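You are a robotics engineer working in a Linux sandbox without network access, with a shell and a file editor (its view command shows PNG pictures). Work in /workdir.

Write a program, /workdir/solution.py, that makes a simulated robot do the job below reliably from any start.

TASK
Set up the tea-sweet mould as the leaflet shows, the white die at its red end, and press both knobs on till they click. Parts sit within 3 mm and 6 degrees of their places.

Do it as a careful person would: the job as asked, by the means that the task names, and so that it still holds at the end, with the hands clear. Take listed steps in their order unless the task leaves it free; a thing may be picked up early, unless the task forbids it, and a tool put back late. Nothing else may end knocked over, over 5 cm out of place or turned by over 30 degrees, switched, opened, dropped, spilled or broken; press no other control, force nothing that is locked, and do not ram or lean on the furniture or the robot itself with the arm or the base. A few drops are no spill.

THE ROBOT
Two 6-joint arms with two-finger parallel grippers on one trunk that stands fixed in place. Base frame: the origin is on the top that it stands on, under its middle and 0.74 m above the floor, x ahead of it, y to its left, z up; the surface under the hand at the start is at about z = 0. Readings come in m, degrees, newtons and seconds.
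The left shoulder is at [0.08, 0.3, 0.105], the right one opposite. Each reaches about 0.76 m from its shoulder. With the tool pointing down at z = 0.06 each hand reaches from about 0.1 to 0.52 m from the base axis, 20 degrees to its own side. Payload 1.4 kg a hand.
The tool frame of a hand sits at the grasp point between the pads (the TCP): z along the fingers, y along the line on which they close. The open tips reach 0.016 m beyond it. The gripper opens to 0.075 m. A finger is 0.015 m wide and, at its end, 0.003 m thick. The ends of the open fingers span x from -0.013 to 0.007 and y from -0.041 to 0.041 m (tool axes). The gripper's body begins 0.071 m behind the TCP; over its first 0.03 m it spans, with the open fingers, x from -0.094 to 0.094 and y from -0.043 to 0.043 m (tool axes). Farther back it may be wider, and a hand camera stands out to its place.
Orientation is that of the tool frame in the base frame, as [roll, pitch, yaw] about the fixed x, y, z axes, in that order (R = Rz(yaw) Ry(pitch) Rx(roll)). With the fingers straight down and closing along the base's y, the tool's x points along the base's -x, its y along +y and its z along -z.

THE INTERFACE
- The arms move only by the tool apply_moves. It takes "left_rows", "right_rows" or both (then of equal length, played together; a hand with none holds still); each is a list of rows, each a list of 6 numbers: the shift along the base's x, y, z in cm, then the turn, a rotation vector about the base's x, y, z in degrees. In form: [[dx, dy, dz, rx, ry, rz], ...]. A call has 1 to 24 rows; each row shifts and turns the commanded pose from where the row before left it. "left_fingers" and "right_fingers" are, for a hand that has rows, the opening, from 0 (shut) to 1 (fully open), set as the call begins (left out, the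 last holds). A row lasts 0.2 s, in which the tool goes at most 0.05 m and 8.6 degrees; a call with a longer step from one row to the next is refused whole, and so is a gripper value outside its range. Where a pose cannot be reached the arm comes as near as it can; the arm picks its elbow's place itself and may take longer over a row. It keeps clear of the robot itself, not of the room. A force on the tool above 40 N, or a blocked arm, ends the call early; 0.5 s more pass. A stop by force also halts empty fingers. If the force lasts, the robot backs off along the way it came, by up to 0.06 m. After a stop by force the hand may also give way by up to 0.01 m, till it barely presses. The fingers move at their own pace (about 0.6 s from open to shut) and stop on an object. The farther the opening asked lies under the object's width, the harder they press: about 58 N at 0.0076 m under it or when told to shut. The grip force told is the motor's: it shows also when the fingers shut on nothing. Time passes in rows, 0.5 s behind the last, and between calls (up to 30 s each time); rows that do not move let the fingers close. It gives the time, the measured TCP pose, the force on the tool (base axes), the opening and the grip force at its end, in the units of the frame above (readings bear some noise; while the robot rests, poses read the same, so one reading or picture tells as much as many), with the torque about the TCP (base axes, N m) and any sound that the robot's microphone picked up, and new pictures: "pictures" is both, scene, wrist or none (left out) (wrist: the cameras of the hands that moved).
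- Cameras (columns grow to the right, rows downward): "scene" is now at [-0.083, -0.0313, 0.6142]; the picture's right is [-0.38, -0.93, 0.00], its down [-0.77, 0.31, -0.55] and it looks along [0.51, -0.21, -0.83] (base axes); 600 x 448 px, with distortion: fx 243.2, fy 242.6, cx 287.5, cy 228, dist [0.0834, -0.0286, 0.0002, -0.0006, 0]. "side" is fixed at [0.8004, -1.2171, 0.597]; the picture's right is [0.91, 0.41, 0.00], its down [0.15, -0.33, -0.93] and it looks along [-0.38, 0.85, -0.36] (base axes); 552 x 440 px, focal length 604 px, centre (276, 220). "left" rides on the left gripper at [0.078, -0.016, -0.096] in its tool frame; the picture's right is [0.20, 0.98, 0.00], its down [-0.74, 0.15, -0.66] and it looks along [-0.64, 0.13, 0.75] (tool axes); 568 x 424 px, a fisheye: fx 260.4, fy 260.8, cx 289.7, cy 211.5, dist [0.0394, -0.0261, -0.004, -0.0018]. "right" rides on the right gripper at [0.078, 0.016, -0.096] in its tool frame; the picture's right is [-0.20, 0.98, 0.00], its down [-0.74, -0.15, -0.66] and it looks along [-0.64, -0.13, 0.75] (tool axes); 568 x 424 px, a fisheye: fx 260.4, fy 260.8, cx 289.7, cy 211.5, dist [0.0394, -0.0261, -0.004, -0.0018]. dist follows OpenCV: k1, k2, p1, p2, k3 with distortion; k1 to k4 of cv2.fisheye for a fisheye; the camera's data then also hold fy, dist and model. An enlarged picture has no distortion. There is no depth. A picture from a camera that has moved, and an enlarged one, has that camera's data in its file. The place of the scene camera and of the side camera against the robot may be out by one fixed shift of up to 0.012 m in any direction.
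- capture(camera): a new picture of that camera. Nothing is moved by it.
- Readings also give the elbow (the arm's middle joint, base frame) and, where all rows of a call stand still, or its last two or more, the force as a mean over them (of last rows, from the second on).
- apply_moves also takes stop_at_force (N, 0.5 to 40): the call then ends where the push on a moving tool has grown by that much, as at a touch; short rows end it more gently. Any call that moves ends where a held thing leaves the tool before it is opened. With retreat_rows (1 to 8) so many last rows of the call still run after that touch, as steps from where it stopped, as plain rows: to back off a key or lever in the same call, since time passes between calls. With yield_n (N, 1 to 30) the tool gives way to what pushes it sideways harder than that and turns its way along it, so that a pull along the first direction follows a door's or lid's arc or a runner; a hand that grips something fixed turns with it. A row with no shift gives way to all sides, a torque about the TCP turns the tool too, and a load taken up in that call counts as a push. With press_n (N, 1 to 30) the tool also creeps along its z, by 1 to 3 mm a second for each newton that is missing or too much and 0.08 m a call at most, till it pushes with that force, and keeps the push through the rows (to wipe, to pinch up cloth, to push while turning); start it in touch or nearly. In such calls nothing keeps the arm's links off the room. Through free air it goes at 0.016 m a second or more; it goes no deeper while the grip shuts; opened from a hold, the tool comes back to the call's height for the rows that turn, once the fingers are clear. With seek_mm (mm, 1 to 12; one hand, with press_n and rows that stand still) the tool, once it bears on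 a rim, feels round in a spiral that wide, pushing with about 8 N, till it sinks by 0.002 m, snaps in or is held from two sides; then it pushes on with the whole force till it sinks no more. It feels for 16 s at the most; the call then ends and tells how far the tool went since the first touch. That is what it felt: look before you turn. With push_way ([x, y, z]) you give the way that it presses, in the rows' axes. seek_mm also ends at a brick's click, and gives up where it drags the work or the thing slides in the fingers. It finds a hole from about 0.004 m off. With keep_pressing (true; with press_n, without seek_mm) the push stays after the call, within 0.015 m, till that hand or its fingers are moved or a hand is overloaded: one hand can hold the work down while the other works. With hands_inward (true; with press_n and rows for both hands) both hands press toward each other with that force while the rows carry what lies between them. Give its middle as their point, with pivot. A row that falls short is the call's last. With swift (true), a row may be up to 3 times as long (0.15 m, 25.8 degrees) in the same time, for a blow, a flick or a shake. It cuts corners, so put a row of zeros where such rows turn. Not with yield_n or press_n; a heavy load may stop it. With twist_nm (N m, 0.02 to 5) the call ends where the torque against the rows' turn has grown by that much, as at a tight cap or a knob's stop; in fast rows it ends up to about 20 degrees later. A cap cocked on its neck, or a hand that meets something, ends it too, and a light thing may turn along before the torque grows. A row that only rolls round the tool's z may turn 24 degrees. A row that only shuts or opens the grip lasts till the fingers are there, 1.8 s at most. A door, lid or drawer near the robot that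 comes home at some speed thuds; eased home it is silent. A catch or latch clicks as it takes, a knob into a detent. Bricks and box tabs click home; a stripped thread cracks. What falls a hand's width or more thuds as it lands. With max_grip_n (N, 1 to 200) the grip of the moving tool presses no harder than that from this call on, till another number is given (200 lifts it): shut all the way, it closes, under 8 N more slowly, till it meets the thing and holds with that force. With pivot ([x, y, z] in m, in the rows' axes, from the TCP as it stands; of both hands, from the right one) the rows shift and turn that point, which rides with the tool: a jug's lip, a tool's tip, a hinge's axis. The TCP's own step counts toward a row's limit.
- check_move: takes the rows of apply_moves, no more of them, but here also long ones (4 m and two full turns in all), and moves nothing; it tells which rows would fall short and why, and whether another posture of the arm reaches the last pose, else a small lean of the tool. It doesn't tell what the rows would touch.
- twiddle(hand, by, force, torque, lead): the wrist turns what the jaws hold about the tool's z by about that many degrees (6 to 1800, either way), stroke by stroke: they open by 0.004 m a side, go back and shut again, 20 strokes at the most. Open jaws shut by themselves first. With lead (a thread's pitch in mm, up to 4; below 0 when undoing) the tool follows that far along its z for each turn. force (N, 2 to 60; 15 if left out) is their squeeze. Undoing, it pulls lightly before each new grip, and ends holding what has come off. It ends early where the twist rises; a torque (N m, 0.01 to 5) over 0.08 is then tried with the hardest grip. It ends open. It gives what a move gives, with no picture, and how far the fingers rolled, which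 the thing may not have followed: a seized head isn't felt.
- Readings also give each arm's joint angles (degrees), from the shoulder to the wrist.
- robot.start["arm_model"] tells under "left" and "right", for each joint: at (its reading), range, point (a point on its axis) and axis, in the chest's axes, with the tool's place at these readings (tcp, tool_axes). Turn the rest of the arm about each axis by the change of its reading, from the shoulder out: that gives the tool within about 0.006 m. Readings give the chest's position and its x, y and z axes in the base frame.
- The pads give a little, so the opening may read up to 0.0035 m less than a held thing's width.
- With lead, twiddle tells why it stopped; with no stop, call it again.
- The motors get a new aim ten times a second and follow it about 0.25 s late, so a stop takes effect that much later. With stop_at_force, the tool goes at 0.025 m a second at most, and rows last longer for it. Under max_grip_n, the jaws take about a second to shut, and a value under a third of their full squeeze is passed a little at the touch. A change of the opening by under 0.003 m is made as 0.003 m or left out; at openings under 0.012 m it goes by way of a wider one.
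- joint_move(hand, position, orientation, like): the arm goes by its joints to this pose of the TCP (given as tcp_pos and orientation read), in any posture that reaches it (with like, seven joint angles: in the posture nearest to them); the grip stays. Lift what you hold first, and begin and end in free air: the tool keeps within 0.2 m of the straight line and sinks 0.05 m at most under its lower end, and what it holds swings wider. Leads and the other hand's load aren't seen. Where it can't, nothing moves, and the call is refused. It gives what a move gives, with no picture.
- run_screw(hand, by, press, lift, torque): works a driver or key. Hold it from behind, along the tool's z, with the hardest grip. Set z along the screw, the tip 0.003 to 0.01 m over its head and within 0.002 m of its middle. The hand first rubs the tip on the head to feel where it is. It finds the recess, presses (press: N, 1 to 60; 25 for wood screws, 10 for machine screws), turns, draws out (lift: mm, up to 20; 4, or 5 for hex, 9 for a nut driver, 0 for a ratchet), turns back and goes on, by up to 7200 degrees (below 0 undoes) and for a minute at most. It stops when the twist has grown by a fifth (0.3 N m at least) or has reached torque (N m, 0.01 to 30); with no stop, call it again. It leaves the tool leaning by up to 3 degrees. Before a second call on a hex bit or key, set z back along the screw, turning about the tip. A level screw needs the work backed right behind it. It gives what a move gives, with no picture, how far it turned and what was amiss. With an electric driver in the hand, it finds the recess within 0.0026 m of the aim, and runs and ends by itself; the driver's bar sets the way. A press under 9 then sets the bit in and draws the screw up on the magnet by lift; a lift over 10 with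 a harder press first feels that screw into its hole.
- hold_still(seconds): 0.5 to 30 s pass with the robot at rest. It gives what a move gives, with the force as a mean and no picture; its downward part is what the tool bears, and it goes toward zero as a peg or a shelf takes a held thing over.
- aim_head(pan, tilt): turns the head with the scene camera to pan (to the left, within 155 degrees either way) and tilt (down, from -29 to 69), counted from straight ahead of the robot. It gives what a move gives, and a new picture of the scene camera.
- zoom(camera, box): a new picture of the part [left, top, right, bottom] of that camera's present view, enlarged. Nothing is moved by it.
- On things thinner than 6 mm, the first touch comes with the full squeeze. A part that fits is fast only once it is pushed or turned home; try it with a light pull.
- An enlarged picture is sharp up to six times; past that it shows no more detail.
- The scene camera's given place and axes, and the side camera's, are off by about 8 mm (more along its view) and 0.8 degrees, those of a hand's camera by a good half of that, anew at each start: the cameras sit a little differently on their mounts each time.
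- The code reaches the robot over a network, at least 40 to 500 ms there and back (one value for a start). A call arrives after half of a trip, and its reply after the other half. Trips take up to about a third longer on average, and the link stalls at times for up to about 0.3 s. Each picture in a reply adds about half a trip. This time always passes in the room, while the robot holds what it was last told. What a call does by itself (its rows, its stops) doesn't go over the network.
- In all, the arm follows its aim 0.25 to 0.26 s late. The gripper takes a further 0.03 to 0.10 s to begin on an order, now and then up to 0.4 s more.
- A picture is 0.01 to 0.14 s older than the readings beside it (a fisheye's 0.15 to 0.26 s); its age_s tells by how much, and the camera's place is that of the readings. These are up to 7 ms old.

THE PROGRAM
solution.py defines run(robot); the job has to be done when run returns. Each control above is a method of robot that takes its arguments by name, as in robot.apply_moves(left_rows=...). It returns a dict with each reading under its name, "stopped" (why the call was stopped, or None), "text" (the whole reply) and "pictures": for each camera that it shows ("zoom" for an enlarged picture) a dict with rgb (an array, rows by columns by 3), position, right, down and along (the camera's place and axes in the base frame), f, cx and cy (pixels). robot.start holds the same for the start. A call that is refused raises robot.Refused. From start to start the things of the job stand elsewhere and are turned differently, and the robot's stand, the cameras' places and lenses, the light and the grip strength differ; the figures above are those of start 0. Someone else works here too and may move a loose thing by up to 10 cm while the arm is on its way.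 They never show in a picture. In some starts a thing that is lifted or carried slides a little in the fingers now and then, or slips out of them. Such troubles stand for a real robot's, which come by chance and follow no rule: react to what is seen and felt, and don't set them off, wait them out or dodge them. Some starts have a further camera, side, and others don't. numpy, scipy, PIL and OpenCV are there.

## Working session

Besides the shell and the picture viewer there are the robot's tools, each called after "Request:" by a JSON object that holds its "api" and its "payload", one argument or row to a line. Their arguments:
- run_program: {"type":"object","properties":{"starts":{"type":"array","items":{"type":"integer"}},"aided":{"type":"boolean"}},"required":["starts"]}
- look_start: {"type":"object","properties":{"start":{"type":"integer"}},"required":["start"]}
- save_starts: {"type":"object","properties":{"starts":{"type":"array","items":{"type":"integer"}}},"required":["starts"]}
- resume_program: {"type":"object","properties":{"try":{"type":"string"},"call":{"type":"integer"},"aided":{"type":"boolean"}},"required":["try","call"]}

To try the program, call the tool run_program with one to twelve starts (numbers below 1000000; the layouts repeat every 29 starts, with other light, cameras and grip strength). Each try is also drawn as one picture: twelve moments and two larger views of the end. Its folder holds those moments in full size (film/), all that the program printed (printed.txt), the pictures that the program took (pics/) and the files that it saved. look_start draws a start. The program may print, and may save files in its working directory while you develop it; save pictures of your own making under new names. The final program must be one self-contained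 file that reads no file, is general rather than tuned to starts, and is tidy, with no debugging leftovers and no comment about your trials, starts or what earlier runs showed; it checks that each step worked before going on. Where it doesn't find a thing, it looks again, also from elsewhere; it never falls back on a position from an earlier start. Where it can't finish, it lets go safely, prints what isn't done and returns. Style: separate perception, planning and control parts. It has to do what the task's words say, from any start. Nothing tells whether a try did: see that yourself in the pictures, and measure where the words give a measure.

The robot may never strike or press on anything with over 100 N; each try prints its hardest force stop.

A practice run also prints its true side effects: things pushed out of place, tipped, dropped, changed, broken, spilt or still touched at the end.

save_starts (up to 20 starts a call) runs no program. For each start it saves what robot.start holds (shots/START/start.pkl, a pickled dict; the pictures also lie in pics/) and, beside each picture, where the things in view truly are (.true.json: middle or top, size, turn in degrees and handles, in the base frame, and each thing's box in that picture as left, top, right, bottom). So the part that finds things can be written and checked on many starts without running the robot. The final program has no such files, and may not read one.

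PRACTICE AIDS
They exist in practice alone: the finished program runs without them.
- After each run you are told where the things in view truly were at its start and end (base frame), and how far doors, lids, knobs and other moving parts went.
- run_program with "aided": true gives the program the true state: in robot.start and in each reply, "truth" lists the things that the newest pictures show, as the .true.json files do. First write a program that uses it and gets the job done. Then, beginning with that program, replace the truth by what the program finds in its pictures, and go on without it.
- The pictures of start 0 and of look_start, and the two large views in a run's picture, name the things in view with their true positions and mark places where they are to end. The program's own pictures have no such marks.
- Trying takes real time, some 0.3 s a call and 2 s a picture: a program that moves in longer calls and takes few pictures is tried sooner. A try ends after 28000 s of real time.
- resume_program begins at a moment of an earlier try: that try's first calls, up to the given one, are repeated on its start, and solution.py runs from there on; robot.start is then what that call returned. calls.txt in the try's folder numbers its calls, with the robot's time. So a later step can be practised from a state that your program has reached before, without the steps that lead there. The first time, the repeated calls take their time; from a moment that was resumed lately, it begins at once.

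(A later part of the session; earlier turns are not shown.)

```bash
cd /workdir; cat src/h_job.py
```

```text
class Job:
    """Does the leaflet's steps one by one, and checks each before it goes on."""

    HOVER = 0.065
    PRESSES = (18, 26, 33)      # N
    STROKE = 3.5                # N
    PECKS = np.array([(0, 0), (-2.5, 0), (2.5, 0), (0, 2.5), (0, -2.5), (0, 0), (-5, 0), (5, 0), (-3, 3), (-3, -3)]) * MM
    HEAD_AIMS = ((-15, 58), (-30, 52), (0, 52))

    def __init__(self, robot):
        self.robot = robot
        self.steps = leaflet_steps()
        self.world = World(self.steps)
        self.arms = [Arm(robot, "right"), Arm(robot, "left")]
        self.eyes = Eyes(robot, self.world)
        self.planner = Planner(self.world, self.arms)
        self.active = None      # the arm that is out over the table

    # ----- getting about -----

    def travel(self, arm, q):
        if self.active not in (None, arm):
            self.park()
        self.active = arm
        arm.bias *= 0.7
        arm.follow(self.planner.route(arm, q))

    def park(self):
        if self.active:
            self.travel(self.active, self.planner.parking(self.active))
            self.active = None

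    # ----- getting to know the table -----

    def prepare(self):
        if self.world.mould is None:
            for arm in self.arms:
                arm.swing(self.planner.parking(arm))
        self.park()
        for pan, tilt in self.HEAD_AIMS:
            self.robot.aim_head(pan=pan, tilt=tilt)
            if self.eyes.find_fixtures():
                break
        else:
            raise Mishap("the mould and its leaflet are not in sight")
        right, left = self.arms
        self.calibrate(right, (0.012, 0.012, DEG))
        self.park()
        self.eyes.register_scene()
        self.eyes.survey()
        self.calibrate(left, (0.0005, 0.0005, 0.1 * DEG))

    def calibrate(self, arm, mould_spread):
        guess, moulds, fingers = self.world.mould, [], []
        for q in self.planner.viewpoints(arm):
            self.travel(arm, q)
            self.eyes.sight_mould(arm, moulds, fingers)
            if moulds:
                self.world.move_mould(calibrate(arm.model, moulds, fingers, guess, mould_spread))
            if len(moulds) == 6:
                break
        dbg("calibrated", [], [], len(moulds), len(fingers), np.degrees(arm.model.offsets), untwist(arm.model.mount_error) * S6, self.world.mould[:2, 3] * 1000, yaw_of(self.world.mould) / DEG) #DBG
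        if len(moulds) < 3:
            raise Mishap(f"the {arm.hand} hand's camera does not find the mould")

    def find(self, step):
        """A loose part for this step. If none is known, the hands' cameras search the table."""
        def known():
            return [part for part in self.world.loose(step.kind) if part.T is not None]

        if not known():
            for arm, q in self.planner.lookouts(self.eyes.hiding_places()):
                self.travel(arm, q)
                self.eyes.look_around(arm)
                if known():
                    break
            else:
                self.eyes.decoys.clear()
                raise Mishap(f"no {step.kind.name} is to be found")
        return min(known(), key=lambda part: gap(part.T, self.world.mould @ step.seat))

    # ----- taking a part -----

    def look_at(self, arm, part):
        if not self.eyes.look_at(arm, part):
            raise Mishap(f"the {part.kind.name} is not where it was")

    def draw_near(self, stick, stroke):
        """Draws a stick that no hand can grip nearer under a fingertip, and looks where it is then."""
        arm, seen = stroke.arm, stick.T
        dbg("draw", [], [], stroke.cost, np.degrees(arm.model.joints(stroke.touch)), stroke.shift * 1000, stick.T[:3, 3] * 1000) #DBG
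        with self.planner.trying(stroke.touch):
            self.travel(arm, arm.model.nearest_joints(shifted(stroke.touch, UP * 0.04)))
            arm.grip(MAX_OPENING)
            self.look_at(arm, stick)
            if alike(seen, stick.T, 20 * MM, 12 * DEG):
                touch = shifted(stroke.touch, (stick.T - seen)[:3, 3] * (1, 1, 0))
                arm.settle(shifted(touch, UP * 8 * MM), 3 * MM)
                stick.T = shifted(stick.T, stroke.shift)
                arm.stroke(touch, stroke.tip, stroke.shift, self.STROKE)
                arm.plumb(arm.tool, 0.05, 4 * MM, 2, (0.7, 0.7))
                self.look_at(arm, stick)

    def plan_from_above(self, part, step):
        """Takes a closer look at a part that seems impossible to take, and plans again."""
        for arm, q in self.planner.lookouts([part.T[:3, 3] * (1, 1, 0)]):
            self.travel(arm, q)
            self.look_at(arm, part)
        for _ in range(4):
            plan = self.planner.transfer(part, step, self.eyes.spots)
            if plan:
                return plan
            stroke = cheapest(self.planner.strokes(part, self.eyes.bare)) if part.kind is STICK else None
            if stroke is None:
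                break
            self.draw_near(part, stroke)
        self.eyes.doubt(part, part.T)
        raise Mishap(f"no hand can take the {part.kind.name}")

    def approach(self, part, step):
        """Brings an open hand just over the part. Gives the plan for it, and the hand's height over its grip."""
        plan = None
        for _ in range(7):
            last, plan = plan, self.planner.transfer(part, step, self.eyes.spots, plan)
            if plan is None:
                plan = self.plan_from_above(part, step)
            arm, seen = plan.arm, part.T
            dbg("plan " + part.kind.name, [], [], arm.hand, round(plan.cost, 2), np.degrees(arm.model.joints(plan.pick)), "tilt", np.degrees(np.arcsin(plan.grip.hold[0, 2])), np.degrees(np.arcsin(plan.grip.hold[2, 1].clip(-1, 1))), plan.grip.hold[:3, 3] * 1000, plan.grip.rest is not None and round(plan.grip.rest[2, 2]), None if plan.spot is None else plan.spot[:3, 3]) #DBG
            if not (last and last.arm is arm and alike(last.pick, plan.pick, 20 * MM, 17 * DEG)):
                with self.planner.trying(plan.pick):
                    self.travel(arm, arm.model.nearest_joints(shifted(plan.pick, UP * self.HOVER)))
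                if abs(arm.opening - wide_opening(part.kind)) > 3 * MM:
                    arm.grip(wide_opening(part.kind))
                self.look_at(arm, part)
                continue
            height = apply(seen, part.kind.solid.vertices)[:, 2].max() - apply(plan.pick, Hand.TIP)[:, 2].min() + 8 * MM
            with self.planner.trying(plan.pick):
                arm.settle(shifted(plan.pick, UP * height), 2 * MM)
                self.look_at(arm, part)
            if alike(seen, part.T, 6 * MM, 6 * DEG):
                plan.pick = part.T @ inv(seen) @ plan.pick
                return plan, height
        raise Mishap(f"the {part.kind.name} does not stay in one place")

    @staticmethod
    def grasp(plan, kind, height):
        """Lowers the open hand from this height to its grip, and shuts it."""
        arm = plan.arm
        for stage, linger, fade in ((max(height - 22 * MM, 2 * MM), 2, 0.7), (0.0, 8, 0.3)):
            lag = arm.plumb(plan.pick, stage, 2 * MM, linger, (0.8, fade)) - stage
            for deeper in (3 * MM, 6 * MM):
                if lag > (8.5 if stage else 3) * MM:
                    lag = arm.plumb(plan.pick, stage - deeper, 3 * MM, 8, (1.0, 0.5)) - stage
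                    dbg("second descent", [], [], stage * 1000, lag * 1000) #DBG
            if lag > (8.5 if stage else 5) * MM:
                raise Mishap(f"the fingers met something on their way to the {kind.name}")
        arm.grip(0)
        dbg("grip", [], [], arm.opening * 1000, arm.reply[arm.hand + "_gripper_force"], (arm.tool[:3, 3] - plan.pick[:3, 3]) * 1000) #DBG
        if not arm.grips(kind, plan.grip.askew):
            arm.grip(wide_opening(kind))
            raise Mishap(f"the fingers missed the {kind.name}")

    def pick(self, part, step):
        """Takes the part, and gives the plan that it was taken for."""
        plan, height = self.approach(part, step)
        arm, part.T = plan.arm, None
        with self.planner.trying(plan.pick):
            self.grasp(plan, part.kind, height)
        arm.load = Load(part, plan.grip.carried @ pose(p=(inv(plan.pick) @ arm.tool)[:3, 3] * (1, 0, 1)))
        if part.kind is BOARD:      # it may lie under the ends of the sticks
            dbg("way out", [], [], self.planner.way_out(arm) * 1000) #DBG
            arm.straight(shifted(arm.tool, self.planner.way_out(arm)), 6 * MM)
            arm.plumb(arm.tool, 0.045, 5 * MM, 0, (0.7, 0.7))
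        dbg_drop(self, plan, part) #DBG
        return plan

    # ----- setting a part down -----

    def carry(self, arm, goal, entry, offset):
        """Brings the held part to this offset from `goal`, and gives the turn of it that the hand is set for."""
        kind, hold = arm.load.part.kind, arm.load.hold
        T = self.planner.placing(arm, kind, hold, goal, entry, lenient=True)[1]
        if T is None:
            raise Mishap(f"the hand has no room to set the {kind.name} down")
        self.travel(arm, arm.model.nearest_joints(shifted(T, offset)))
        if not arm.grips(kind):
            raise Mishap(f"the {kind.name} has slipped out")
        return inv(goal) @ T @ inv(hold)

    @staticmethod
    def let_go(arm, kind):
        arm.load = None
        arm.relax()
        arm.grip(max(loose_opening(kind), arm.opening + 6 * MM))
        if abs(arm.tool[2, 1]) > 0.7:       # the lower finger lies under the part
            arm.straight(shifted(arm.tool, unit(arm.tool[:3, 2] * (1, 1, 0)) * -0.035), 4 * MM)
        arm.plumb(arm.tool, 0.05, 4 * MM, 0, (0.7, 0.7))

    def set_down(self, arm, spot):
        part = arm.load.part
        T = spot @ self.carry(arm, spot, 0.0, UP * 0.025) @ arm.load.hold
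        arm.settle(shifted(T, UP * 10 * MM), 3 * MM, 1)
        arm.plumb(T, -4 * MM, shake=(0.7, 0.3))
        part.T = part.kind.at_rest(arm.held)
        dbg("set down", [], [], part.T[:3, 3] * 1000, arm.reply[arm.hand + "_contact_force"]) #DBG
        self.let_go(arm, part.kind)

    # ----- putting a part into the mould -----

    def present(self, arm, step):
        """Carries the held part to the mould and measures both. Gives the mould's pose and the part's seat in it."""
        for _ in range(3):
            mould, hold = self.world.mould, arm.load.hold
            offset = UP * (step.entry + 20 * MM)
            if step.kind is BOARD:      # held straight over the mould, the board would hide it
                offset = offset + UP * 10 * MM - mould[:3, 1] * 0.085
            seat = step.seat @ self.carry(arm, mould @ step.seat, step.entry, offset)
            base = self.eyes.inspect(arm, mould, spreads(6, 1.5))
            if not base.good(60, 0.6):
                raise Mishap("the mould is not where it was")
            self.world.move_mould(base.T)
            if alike(hold, arm.load.hold, 5 * MM, 4 * DEG) and alike(mould, base.T, 12 * MM, 4 * DEG):
                return base.T, seat
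        raise Mishap(f"the {step.kind.name} does not stay put in the fingers")

    def line_up(self, arm, step, mould, seat):
        """Brings the held part to rest just over its seat. Gives the mould's pose as measured from there."""
        solid = step.kind.solid
        foot, height = solid.vertices[solid.vertices[:, 2] < -solid.half[-1] + MM], step.entry + 4 * MM + 0.025 * solid.half[0]
        tolerance = 2 * MM + 0.003 * solid.half[0]
        for _ in range(3):
            arm.settle(shifted(mould @ seat @ arm.load.hold, UP * height), tolerance)
            mould = self.eyes.inspect(arm, mould, spreads(1, 0.25)).T
            miss = np.linalg.norm((apply(inv(mould @ seat) @ arm.held, foot) - foot)[:, :2], axis=1).max()
            dbg("aim", [], [], miss * 1000, untwist(inv(mould @ seat) @ arm.held) * S6) #DBG
            if miss < tolerance:
                break
        return mould

    @staticmethod
    def push_in(arm, step, goal):
        """Lowers the held part into its seat; `goal` is the tool's pose there. Tells whether it got home."""
        for stage, enough in ((step.entry - 9 * MM, max(step.entry - 3.5 * MM, 3 * MM)), (-3 * MM, 3 * MM)):
            height = arm.plumb(goal, stage, 1.3 * MM, 6, (0.7, 0.8))
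            dbg("lowered", [], [], stage * 1000, untwist(inv(goal @ inv(arm.load.hold)) @ arm.held) * S6, arm.reply[arm.hand + "_contact_force"]) #DBG
            if height > enough:     # caught on a rim: the aim follows where the rim's slope has led the part
                goal = shifted(goal, (arm.tool - goal)[:3, 3] * (1, 1, 0))
                height = arm.plumb(goal, stage - 4 * MM, 3 * MM, 10, (1.0, 0.9))
                dbg("followed", [], [], height * 1000, arm.reply[arm.hand + "_contact_force"]) #DBG
            if height > enough:
                return False
        return True

    @staticmethod
    def centre(arm, goal, along):
        """Slides the held stick along its groove, until the tool is at `goal`."""
        aim = goal
        for _ in range(5):
            miss = (arm.tool - goal)[:3, 3] @ along
            dbg("centre", [], [], miss * 1000) #DBG
            if abs(miss) < 0.8 * MM:
                break
            aim = shifted(aim, -0.7 * miss * along)
            arm.plumb(aim, -MM, 3 * MM, 9, (0.8, 0.3))

    def click(self, arm, point):
        """Presses on this point of the knob ever harder until it is heard to snap on."""
        for force in self.PRESSES:
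            if not arm.snapped:
                arm.press(point, force)

    def thumb(self, arm, goal):
        """Presses with the shut fingertips on the top of a knob that stands on its peg at `goal`."""
        tip = apply(arm.tool, (0, 0, Hand.TIP[:, 2].max()))
        top = apply(goal, UP * (KNOB.depth(goal) + 4 * MM))
        T = shifted(arm.tool, top - tip + UP * (tip[2] - apply(arm.tool, Hand.TIP)[:, 2].min()))
        arm.grip(0)
        arm.settle(shifted(T, UP * 8 * MM), 1.5 * MM)
        arm.plumb(T, -4 * MM, shake=(0.7, 0.3))
        self.click(arm, top)
        arm.plumb(arm.tool, 0.05, 4 * MM, 0, (0.7, 0.7))
        arm.grip(loose_opening(KNOB))

    def seat_load(self, arm, step, mould, seat):
        """Brings the held part home, and lets it go. Gives the mould's pose."""
        for count, offset in enumerate(self.PECKS):
            if count % 5 == 0:
                mould = self.line_up(arm, step, mould, seat)
            goal = mould @ seat @ arm.load.hold
            if self.push_in(arm, step, shifted(goal, (mould @ seat)[:3, :2] @ offset)) or arm.snapped:
                break
            arm.plumb(goal, step.entry + 7 * MM, 3 * MM, 2)
        else:
            raise Mishap(f"the {step.title} does not go into its place")
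        if step.kind is STICK:
            self.centre(arm, goal, mould[:3, 1])
        if step.kind is KNOB:
            self.click(arm, arm.held[:3, 3])
        self.let_go(arm, step.kind)
        if step.kind is KNOB and not arm.snapped:
            self.thumb(arm, mould @ seat)
        return mould

    def insert(self, arm, step):
        part, arm.snapped = arm.load.part, False
        mould, seat = self.present(arm, step)
        try:
            mould = self.seat_load(arm, step, mould, seat)
        finally:
            if arm.snapped and step.kind is KNOB:
                self.world.settle(part, seat)
        if part.seat is None:
            self.confirm(arm, step, part, seat, mould)

    def confirm(self, arm, step, part, seat, mould):
        """Looks whether the part that was let go sits in its place."""
        found = self.eyes.check(arm, step.kind, seat, mould)
        if found is None:
            raise Mishap(f"the {step.title} is not in its place")
        slid, _, proud = (inv(seat) @ found)[:3, 3] * (step.kind is STICK, 0, step.kind is KNOB)
        if abs(slid) > 2.2 * MM or proud > 0.5 * MM or not alike(seat, found, 4 * MM, 5 * DEG):
            part.T = step.kind.at_rest(self.world.mould @ found)
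            raise Mishap(f"the {step.title} does not sit well in its place")
        self.world.settle(part, seat @ flat_pose(slid, 0))

    def recentre(self, part):
        """Looks whether a stick under the board has been pushed along its groove, and slides it back by its free end."""
        middle = pose(part.seat[:3, :3], part.seat[:3, 3] * (1, 0, 1))
        for _ in range(4):
            plan = cheapest(self.planner.picking(part, end_grips(), None))
            if plan is None:
                raise Mishap("no hand reaches the end of the stick")
            arm, hold = plan.arm, inv(part.T) @ plan.pick
            with self.planner.trying(plan.pick):
                self.travel(arm, arm.model.nearest_joints(shifted(plan.pick, UP * 0.03)))
                arm.grip(wide_opening(STICK))
            slid = self.eyes.slide_of(arm, part, middle)
            if abs(slid) < 1.8 * MM:
                return
            plan.pick = part.T @ hold
            with self.planner.trying(plan.pick):
                arm.settle(shifted(plan.pick, UP * 0.025), 2 * MM)
                try:
                    self.grasp(plan, STICK, 0.025)
                    along = part.T[:3, 0]
                    self.centre(arm, shifted(arm.tool, -slid * along), along)
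                    self.world.settle(part, middle)
                finally:
                    self.let_go(arm, STICK)
        raise Mishap("a stick does not stay in the middle of its groove")

    # ----- the whole job -----

    def do(self, step):
        for _ in range(7):
            if self.world.fulfils(step):
                return
            plan = self.pick(self.find(step), step)
            if plan.spot is None:
                self.insert(plan.arm, step)
            else:
                self.set_down(plan.arm, plan.spot)
        raise Mishap(f"no grip brings the {step.title} to its place")

    def clear_hands(self):
        """Sets down what is held, and takes the hand away from the table."""
        arm = self.active
        if arm:
            arm.relax()
            if arm.load and not arm.grips(arm.load.part.kind):
                arm.load = None
            if arm.load and (arm.load.part.seat is not None or arm.plumb(arm.tool, 0.04, 3 * MM, 0) < 0.015):
                self.let_go(arm, arm.load.part.kind)        # it is fast
            if arm.load:
                self.set_down(arm, self.planner.lay_by(arm, self.eyes.spots))
            self.park()

    def give_up_load(self):
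        """Lowers what could not be set down elsewhere straight down, and lets it go."""
        arm = self.active
        if arm and arm.load:
            kind = arm.load.part.kind
            arm.plumb(arm.tool, self.world.floor_at(arm.held[:3, 3]) + kind.depth(arm.held) - arm.held[2, 3], 3 * MM)
            self.let_go(arm, kind)
            self.park()

    def recover(self):
        if self.eyes.ready:
            self.clear_hands()
            self.eyes.survey()

    def persist(self, task, tries=8):
        """Tries a task until it works, with a fresh look at the table after each mishap."""
        for attempt in range(tries):
            try:
                if attempt:
                    self.recover()
                task()
                return True
            except Exception as mishap:
                print("Trouble:", mishap)
                dbg_trace(mishap) #DBG
        return False

    def run(self):
        left = list(self.steps)
        if dbg_resume(self, left) or self.persist(self.prepare): #DBG
        if self.persist(self.prepare): #FINAL
            while left and self.persist(lambda: self.do(left[0])):
                if left.pop(0).kind is BOARD:
                    for stick in self.world.seated(STICK):
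                        self.persist(lambda: self.recentre(stick), 3)
                dbg_checkpoint(self, left) #DBG
                if dbg_enough(left): #DBG
                    break #DBG
        self.persist(self.clear_hands, 4)
        self.persist(self.give_up_load, 2)
        dbg_final(self.robot) #DBG
        print("Not done: " + ", ".join(step.title for step in left) if left else "The mould is set up.")


def run(robot):
    robot = dbg_wrap(robot) #DBG
    Job(robot).run()
```

```bash
cd /workdir; cat src/f_planner.py
```

```text
# =====================================================================================================
# Planning
# =====================================================================================================

TRAVEL_HEIGHT = 0.105       # of the lowest point of the hand and its load
ARM_FOOT = Cylinder((45, 0), (45, 130))
ARM_PLATE = Box((60, 200, 90))
JAWS = np.vstack([Hand(45 * MM).on_side(Hand.FINGER_SKIN[::2], side) for side in (-1, 1)] + [skin(Hand.PALM, 16 * MM)])


def elbow_room(model, q):
    """What is left of the room that the robot keeps between a hand and the foot and upper arm of its own arm."""
    if q[2] < 115 * DEG:
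        return np.inf
    arm = model.kinematics
    T = shifted(arm.forward(q), -arm.foot)
    out = unit(apply(T, arm.wrist_in_tool) * (1, 1, 0))
    upper = out * np.sin(q[1]) + UP * np.cos(q[1])
    camera = apply(T @ model.given_mount, (0, 0, -16 * MM)) - out * arm.shoulder.imag - UP * arm.shoulder.real
    points = apply(T, JAWS)
    return min(min(ARM_FOOT.distance(points).min(), ARM_PLATE.distance(points).min()) - 18 * MM,
               np.linalg.norm(camera - upper * max(camera @ upper, 0)) - 62 * MM)


def hand_attitude(heading, tilt=0.0, lean=0.0):
    """The hand points down and its camera looks towards `heading`; `tilt` lifts the fingers that way."""
    return rot(UP * heading) @ rot(X * lean) @ rot(Y * (np.pi - tilt))


@dataclass(eq=False)
class Grip:
    """A way to hold a part. The holds are the tool's poses in the part's frame."""
    cost: float
    hold: np.ndarray
    carried: np.ndarray         # the hold to reckon with, once the part is lifted
    askew: float = 0.0          # how much wider than the part the fingers may stay
    rest: np.ndarray = None     # how a toppled part comes to rest when it is set down

    @property
    def rights(self):
        return upright(self.rest)


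def upright_grip(kind, tip_height, place, tilt, lean=0, skew=0):
    """A grip given in mm and degrees. The fingers turn the part square, and roll it by anything up to their own lean."""
    R, pivot = hand_attitude(skew * DEG, tilt * DEG, lean * DEG), pose(p=X * place * MM)
    height = tip_height * MM - kind.depth(np.eye(3)) - (Hand.TIP[:, ::2] @ R[2, ::2]).min()
    hold = pivot @ pose(R, UP * height - Hand.PAD * R[:, 2] * (1, 1, 0))
    carried = pivot @ pose(rot(-X * lean * DEG / 2) @ rot(-UP * skew * DEG)) @ inv(pivot) @ hold
    cost = (tilt / 25) ** 2 + (place / 40) ** 2 + (lean / 15) ** 2 + (skew / 20) ** 2
    return Grip(cost, hold, carried, abs(lean) * 0.35 * MM)


@cache
def square_grips(kind):
    if kind is STICK:
        tip_height, places, tilts = 9.5, (19, 27, -32, -45), (0, 10, 20, 30, 38, 45, -15, -30)
    elif kind is BOARD:
        tip_height, places, tilts = 5, (0,), (0, 10, 20, -10)
    else:
        tip_height, places, tilts = 5.5 if kind is KNOB else 17, (0,), (0, 10, 20, 30, 38, 45, -12, -25, -35, -45)
    return [upright_grip(kind, tip_height, place, tilt) for place, tilt in itertools.product(places, tilts)]


@cache
def far_grips(kind):
    """The crooked ways to take a stick by its end when it is otherwise out of reach."""
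    ways = itertools.product((-48, -38, 48), (-30, -15, 0, 15, 30, 38, 44), (-33, -24, -13, 0, 13, 24, 33), (-28, -14, 0, 14, 28))
    return [upright_grip(kind, 9.5, *way) for way in ways if any(way[2:])] if kind is STICK else []


@cache
def end_grips():
    """The ways to take a stick by the end that stands out from under the board."""
    return [upright_grip(STICK, 9.5, place, tilt) for place in (47, 51) for tilt in (0, 10, 20, -12)]


def turning_grip(kind, cost, axis, start, turn, pad, tilt, heading=0):
    """A grip on a part that has toppled by `start` degrees about a level axis, to turn it by `turn` degrees.

    A low hand cannot make a whole quarter turn, so the part is set down on an edge and falls the rest of the way.
    """
    R, end = hand_attitude(heading * DEG, tilt * DEG), round((start + turn) / 90) * 90
    before, on_edge, after = (pose(rot(axis * angle * DEG)) for angle in (start, start + turn, end))
    hold = inv(before) @ pose(R, np.array(pad) * MM - Hand.PAD * R[:, 2])
    carried = inv(after) @ shifted(on_edge, UP * (kind.depth(on_edge) - kind.depth(after))) @ hold
    askew = np.ptp(kind.solid.vertices @ hold[:3, 1]) - kind.width + MM * (kind is STICK)
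    return Grip(cost, hold, carried, askew, (np.eye(3), ON_SIDE, ON_HEAD)[abs(end) // 90])


@cache
def lying_grips(kind):
    """The ways to take a part that lies on its side."""
    if kind is STICK:
        return [turning_grip(kind, (tilt / 25) ** 2 + (place / 40) ** 2, X, side * 90, side * -65, (place, 0, 2 + tilt / 12), tilt)
                for side, place, tilt in itertools.product((-1, 1), (0, -40, 40), (0, 15, 30, 42))]
    near_top = (-0.35 * kind.solid.half[1] / MM, 0, 0)
    return ([turning_grip(kind, (44 - tilt) / 7, Y, -90, tilt + 39, near_top, tilt) for tilt in (44, 37)]
            + [turning_grip(kind, (tilt / 25 - 0.6) ** 2 + (heading != 0) * 2, Y, start, 0, (0, 0, 0), tilt, heading)
               for start, heading, tilt in itertools.product((-90, 90), (0, -25, 25, 90), (-44, -30, -15, 0, 15, 30, 42))])


@cache
def inverted_grips(kind):
    """The ways to take a die or knob that stands on its head: to lay it down, or only to move it."""
    return ([turning_grip(kind, (44 - tilt) / 7, Y, -180, tilt + 30, (0, 0, 0), tilt) for tilt in (44, 37)]
            + [turning_grip(kind, 5 + (tilt / 25) ** 2, Y, -180, 0, (0, 0, 3), tilt) for tilt in (-30, -15, 0, 20)])


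def tool_poses(kind, T, hold):
    """The tool's poses for this hold on a part at T. A round part is gripped across its level diameter."""
    poses = [T @ turn @ hold for turn in kind.turns]
    return [P for P in poses if P[2, 2] < 0 and not (kind.round and abs(P[2, 1]) > 0.13)]


def wide_opening(kind):
    return min(kind.width + 22 * MM, MAX_OPENING)


def loose_opening(kind):
    return kind.width + 7 * MM


@dataclass
class Transfer:
    cost: float
    arm: object
    grip: Grip
    pick: np.ndarray            # the tool's pose at the part
    spot: np.ndarray = None     # where the part is set down for another grip; None if it goes to its seat


@dataclass
class Stroke:
    """A way to draw a part over the table under a fingertip."""
    cost: float
    arm: object
    touch: np.ndarray           # the tool's pose at the part
    tip: np.ndarray             # the point that touches, in the tool's frame
    shift: np.ndarray


def cheapest(plans):
    return min((plan for plan in plans if plan and plan.cost < np.inf), key=lambda plan: plan.cost, default=None)


class Planner:
    def __init__(self, world, arms):
        self.world, self.arms = world, arms
        self.failures = []
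        self.caution = 1.0      # the share of the usual room that is kept around things

    @contextmanager
    def trying(self, T):
        """Notes the tool pose if something goes wrong with it, so that other ways are preferred from then on."""
        try:
            yield
        except Mishap:
            self.failures.append(T)
            raise

    # ----- clearance and reach -----

    def obstacles(self, but=None):
        """Solids with their poses and the room that their uncertain places call for."""
        world = self.world
        found = [(MOULD.solid, world.mould, 0.0)] + [(PEG.solid, world.mould @ flat_pose(at * MM, 0), 0.0) for at in PEGS]
        found += [(part.kind.solid, part.T, 2 * MM * (part.seat is None)) for part in world.parts
                  if part.T is not None and part is not but]
        found += [(LEAFLET.solid, world.leaflet, 8 * MM), (MAST.solid, world.mast, 3 * MM), (MAST.POLE, world.mast, 6 * MM)]
        found = [(solid, T, room * self.caution) for solid, T, room in found]
        return found + [(ARM_FOOT, pose(p=arm.model.foot), 10 * MM) for arm in self.arms]

    @staticmethod
    def clearance(points, obstacles):
        low, high = points.min(0) - 0.05, points.max(0) + 0.05
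        least = 0.05
        for solid, T, room in obstacles:
            corners = apply(T, solid.vertices)
            if (corners.max(0) > low).all() and (corners.min(0) < high).all():
                least = min(least, solid.distance(apply(inv(T), points)).min() - room)
        return least

    @staticmethod
    def strain(model, T):
        """Grows as the joints near their limits, and is infinite where the pose cannot be reached."""
        q = model.joints(T)
        slack = model.kinematics.slack(q)
        if slack.min() < 2.5 * DEG:
            return np.inf
        room = elbow_room(model, q)
        if room < -3 * MM:
            return np.inf
        stretch = max(STEADY_BEND - model.bend(q), 0) / (8 * DEG)
        return 2 * np.exp(-slack / (12 * DEG)).sum() + (q[5] / (150 * DEG)) ** 2 + 3 * np.exp(-room / (6 * MM)) + stretch

    def best_pose(self, arm, options, opening, but, floor=0.0, rise=0.02, nearby=0.0, least=1.5 * MM):
        """The best of these tool poses, which the hand comes down to, and its cost."""
        skin, obstacles = Hand(opening).skin(), self.obstacles(but)
        costs = [max(self.strain(arm.model, shifted(T, UP * z)) for z in (0, rise))
                 + nearby * angle_between(arm.tool, T)
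                 + sum(2 * np.exp(-(angle_between(failed, T) / (20 * DEG)) ** 2) for failed in self.failures if gap(failed, T) < 0.03)
                 for T in options]
        best = (np.inf, None)
        for i in np.argsort(costs):
            if costs[i] >= best[0]:
                break
            points = apply(options[i], skin)
            heights, lean = points[:, 2] - floor, abs(options[i][2, 1])     # a leaning hand may brush the floor
            if heights.min() < (3 - 13 * lean) * MM or heights[-len(Hand.BODY_SKIN):].min() < 10 * MM * (lean < 0.7):
                continue
            room = self.clearance(np.vstack([points + UP * z for z in (0, 0.015, 0.035, 0.06)]), obstacles)
            cost = costs[i] + np.exp(-room / (5 * MM)) * 3
            if room > least and cost < best[0]:
                best = (cost, options[i])
        return best

    # ----- grips -----

    def placing(self, arm, kind, hold, goal, entry=0.0, lenient=False):
        """The cost and the tool pose for bringing a held part to `goal`. If `lenient`, the hand may brush things."""
        floor, least = (-15 * MM, -MM) if lenient else (0.0, 1.5 * MM)
        return self.best_pose(arm, tool_poses(kind, goal, hold), loose_opening(kind), None, floor, entry + 0.02, least=least)

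    def picking(self, part, grips, last):
        """The picks that these grips allow, the best first. Those like the `last` one are preferred."""
        floor, picks = min(part.T[2, 3] - part.kind.depth(part.T), 2 * TRAY_FLOOR), []
        for arm, grip in itertools.product(self.arms, grips):
            same = last is not None and arm is last.arm
            options = tool_poses(part.kind, part.T, grip.hold)
            cost, T = self.best_pose(arm, options, wide_opening(part.kind), part, floor, nearby=1.5 * same)
            if T is not None:
                picks.append(Transfer(grip.cost + cost - 0.6 * (same and grip is last.grip), arm, grip, T))
        return sorted(picks, key=lambda pick: pick.cost)

    def swings_clear(self, part, pick):
        return self.clearance(apply(pick.pick @ inv(pick.grip.carried), part.kind.skin), self.obstacles(part)) > 2 * MM

    def transfer(self, part, step, spots, last=None):
        """The best next move for a part. The hand passes closer to other things if there is no other way."""
        for self.caution in (1.0, 0.0):
            plan = self.delivery(part, step, spots, last) if upright(part.T) else self.righting(part, spots, last)
            if plan:
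                break
        self.caution = 1.0
        return plan

    def delivery(self, part, step, spots, last):
        """The best way to bring a part to its seat: in one go, or by way of one of the bare `spots`."""
        kind, goal, start = part.kind, self.world.mould @ step.seat, part.T
        picks = self.picking(part, square_grips(kind), last)
        part.T = None
        plans = [replace(pick, cost=pick.cost + self.placing(pick.arm, kind, pick.grip.hold, goal, step.entry)[0]) for pick in picks]
        part.T = start
        if all(plan.cost > 5 for plan in plans):
            picks += [pick for pick in self.picking(part, far_grips(kind), last) if self.swings_clear(part, pick)]
            for first in sorted(picks, key=lambda pick: pick.cost)[:3]:
                plan = self.stopover(first, kind, spots, step)
                if plan and gap(plan.spot, start) > 0.05:
                    plans.append(replace(plan, cost=plan.cost + 2))
                    break
        return cheapest(plans)

    def free_spots(self, kind, spots, arms, reach=0.33, turns=(0,), rest=np.eye(3)):
        """Poses of the part on bare table, about this far from these arms, and turned by these degrees from their way."""
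        feet = np.array([arm.model.foot for arm in arms])
        awkward = ((np.linalg.norm(spots[:, None] - feet, axis=2) - reach) ** 2).sum(1)
        obstacles, found = self.obstacles(), []
        for spot in spots[np.argsort(awkward)][::7]:
            if len(found) >= 14 * len(turns):
                break
            if all(np.linalg.norm(spot[:2] - T[:2, 3]) > 0.035 for T in found):
                way = yaw_of(self.world.mould) if kind is BOARD else np.arctan2(*(spot - feet[-1])[1::-1])
                poses = [flat_pose(*spot[:2], kind.depth(rest), way + turn * DEG) @ pose(rest) for turn in turns]
                found += [T for T in poses if self.clearance(apply(T, kind.skin), obstacles) > (0.015 if kind is BOARD else 0.03)]
        return found

    def by_way_of(self, pick, kind, places, onward=lambda T: 0.0):
        """The pick with the best of these places to set the part down; `onward` is the cost of going on from one."""
        costs = [self.placing(pick.arm, kind, pick.grip.carried, T)[0] for T in places]
        return cheapest(replace(pick, cost=pick.cost + cost + onward(T), spot=T) for cost, T in zip(costs, places) if cost < np.inf)

    def stopover(self, pick, kind, spots, step):
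        """The pick with a bare place from where the part is best brought to its seat."""
        grips, goal = square_grips(kind), self.world.mould @ step.seat
        taker = min(self.arms, key=lambda arm: min(grip.cost + self.placing(arm, kind, grip.hold, goal, step.entry)[0] for grip in grips))
        return self.by_way_of(pick, kind, self.free_spots(kind, spots, (pick.arm, taker)),
                              lambda T: self.placing(taker, kind, grips[0].hold, T)[0])

    def righting(self, part, spots, last):
        """The best way to stand a toppled part up, or else to bring it a step nearer to that."""
        kind = part.kind
        picks = self.picking(part, lying_grips(kind) if lying(part.T) else inverted_grips(kind), last)

        def plan(pick):
            if pick.grip.rights:
                layout = (0.22, (0,)) if kind.round else (0.42, (90, 55, 125))
                return self.by_way_of(pick, kind, self.free_spots(kind, spots, [pick.arm], *layout))
            rest = pick.grip.rest
            following = (lying_grips(kind) if lying(rest) else inverted_grips(kind))[0].hold
            places = self.free_spots(kind, spots, [pick.arm], 0.28, (-90, -45, -135, 0, 180) if lying(rest) else (0,), rest)
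            return self.by_way_of(pick, kind, places, lambda T: min(self.placing(arm, kind, following, T)[0] for arm in self.arms))

        return (cheapest(map(plan, [pick for pick in picks if pick.grip.rights][:3]))
                or cheapest(map(plan, [pick for pick in picks if not pick.grip.rights][:3])))

    def strokes(self, stick, bare):
        """The ways in which a nearly level hand can draw a stick that is out of reach nearer, to a `bare` place."""
        tips = np.vstack([Hand(MAX_OPENING).on_side(Hand.TIP[2:4], side) for side in (-1, 1)])
        for arm, end, pitch, roll in itertools.product(self.arms, (-1, 1), (66, 70, 73, 76), (-85, 85)):
            foot, point = arm.model.foot, apply(stick.T, X * end * 0.038) + UP * stick.kind.depth(stick.T)
            out = unit((point - foot) * (1, 1, 0))
            shifts = (bare - point) * (1, 1, 0)
            misses = abs(np.linalg.norm(bare - foot, axis=1) - 0.63) + 0.5 * np.linalg.norm(shifts, axis=1)
            shift = shifts[np.argmin(misses)]
            R = hand_attitude(np.arctan2(out[1], out[0]), pitch * DEG) @ rot(UP * roll * DEG)
            tip = tips[np.argsort(tips @ R[2])[:2]].mean(0)
            touch = pose(R, point + out * 6 * MM - R @ tip)
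            if shift @ out < -0.03 and misses.min() < 0.12:
                costs = [self.best_pose(arm, [shifted(touch, shift * share)], MAX_OPENING, stick)[0] for share in (0, 0.5, 1)]
                yield Stroke(max(costs) + pitch / 20, arm, touch, tip, shift)

    def lay_by(self, arm, spots):
        """A bare place where the arm can set down what it holds."""
        kind, hold = arm.load.part.kind, arm.load.hold
        places = [T for rest in kind.rests for T in self.free_spots(kind, spots, [arm], 0.3, (0, 90), rest)]
        return min(places, key=lambda T: self.placing(arm, kind, hold, T, lenient=True)[0] + 3 * gap(T, arm.tool) + 5 * lying(T))

    # ----- ways -----

    def way_out(self, arm):
        """The level shift after which the hand and its load have room to rise."""
        points = np.vstack([apply(arm.held, arm.load.part.kind.skin), apply(arm.tool, Hand(arm.opening).skin())])
        sweep, obstacles = np.vstack([points + UP * z for z in (0, 0.02, 0.04)]), self.obstacles()
        shifts = [arm.tool[:3, 1] * (1, 1, 0) * across * MM for across in range(-36, 37, 4)]
        return max(shifts, key=lambda shift: min(self.clearance(sweep + shift, obstacles), 14 * MM) - 0.1 * np.linalg.norm(shift))

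    def route(self, arm, goal):
        """Joint angles that lead up, over and down to the joint angles `goal`, or as near as the arm is steady."""
        model, skin, obstacles = arm.model, Hand(arm.opening).skin(), self.obstacles()
        if arm.load:
            skin = np.vstack([skin, apply(inv(arm.load.hold), arm.load.part.kind.skin)])

        def rise(q, height):
            T, bend = model.tool(q), np.clip(model.bend(q), LEAST_BEND, STEADY_BEND)
            lift = height - apply(T, skin)[:, 2].min()
            return [q] + [model.nearest_joints(shifted(T, UP * z), bend) for z in np.linspace(0, lift, max(int(lift / 0.015) + 2, 1))[1:]]

        def drawn_in(q):
            return np.r_[q[0], 5 * DEG, 100 * DEG, 68 * DEG, np.pi / 2, q[5]]

        goal, best = model.nearest_joints(model.tool(goal), STEADY_BEND), (-np.inf, None)
        for height, draw_in in itertools.product((TRAVEL_HEIGHT, TRAVEL_HEIGHT + 0.04), ((), (0,), (1,), (0, 1))):
            up, down = rise(arm.q, height), rise(goal, height)[::-1]
            over = between([up[-1], *(drawn_in((up[-1], down[0])[end]) for end in draw_in), down[0]], 6 * DEG)
            rooms = [min(self.clearance(apply(model.tool(q), skin), obstacles), elbow_room(model, q) + 10 * MM) for q in over]
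            spare = min(rooms) - min(rooms[0], rooms[-1], 15 * MM)
            if spare > best[0]:
                best = (spare, up + over + down)
            if spare > -MM:
                break
        return best[1]

    def viewpoints(self, arm):
        """Joint angles from which the hand's camera sees the mould, the best first, then ever more different ones."""
        model, mould, skin, obstacles = arm.model, self.world.mould, Hand(MAX_OPENING).skin(), self.obstacles()
        marks = apply(mould, line((-190, 0, MOULD_TOP), (190, 0, MOULD_TOP), 20)[0])
        options = []
        for along, turn, (tilt, lean, z) in itertools.product(np.arange(-0.24, 0.2, 0.06), (-75, -40, 0, 40, 75), (
                (0, 0, 0.14), (10, 10, 0.17), (10, -10, 0.15), (25, 0, 0.16), (-12, 0, 0.14))):
            place = apply(mould, (along, 0, z))
            radial = np.arctan2(*(place - model.foot)[1::-1])
            T = pose(rot(UP * radial) @ rot(-Y * tilt * DEG) @ hand_attitude(turn * DEG, 0, lean * DEG), place)
            x, y, depth = apply(inv(T @ model.given_mount), marks).T
            seen = ((np.hypot(x, y) < 1.3 * depth) & (-0.75 * depth < y) & (y < 0.1 * depth) & (depth < 0.3)).sum()
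            if seen >= 11 and self.strain(model, T) < 3 and self.clearance(apply(T, skin), obstacles) > 0.035:
                options.append((seen, model.joints(T)))
        chosen = [max(options, key=lambda option: option[0] - abs(option[1][5]))[1]] if options else []
        while 0 < len(chosen) < min(len(options), 10):
            chosen.append(max(options, key=lambda option: min(
                np.linalg.norm((option[1] - q) * (1.5, 1, 1, 1, 2, 0.6)) for q in chosen))[1])
        return chosen

    def lookouts(self, places):
        """For each of these places on the table that a hand's camera can look down at: the arm and its joint angles."""
        obstacles, skin = self.obstacles(), Hand(MAX_OPENING).skin()
        for place in places:
            options = []
            for arm, heading, tilt in itertools.product(self.arms, np.radians(np.arange(0, 360, 30)), (0, 25 * DEG)):
                ahead = rot(UP * heading) @ X * (0.02 + 0.3 * tilt)
                T = pose(hand_attitude(heading, tilt), place - ahead + UP * 0.135)
                options.append((self.strain(arm.model, T) + 3 * tilt, arm, T))
            for strain, arm, T in sorted(options, key=lambda option: option[0]):
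                if strain < 5 and self.clearance(apply(T, skin), obstacles) > 0.015:
                    yield arm, arm.model.joints(T)
                    break

    @staticmethod
    def parking(arm):
        foot = arm.model.foot
        side = np.sign(foot[1])
        return arm.model.joints(pose(hand_attitude(side * 70 * DEG), foot + (0.09, side * 0.25, 0.15)))


def between(postures, step):
    """The postures, with more between them so that no joint moves farther than `step` at a time."""
    path = [postures[0]]
    for a, b in zip(postures, postures[1:]):
        path += list(np.linspace(a, b, int(np.ceil(abs(b - a).max() / step)) + 1)[1:])
    return path
```

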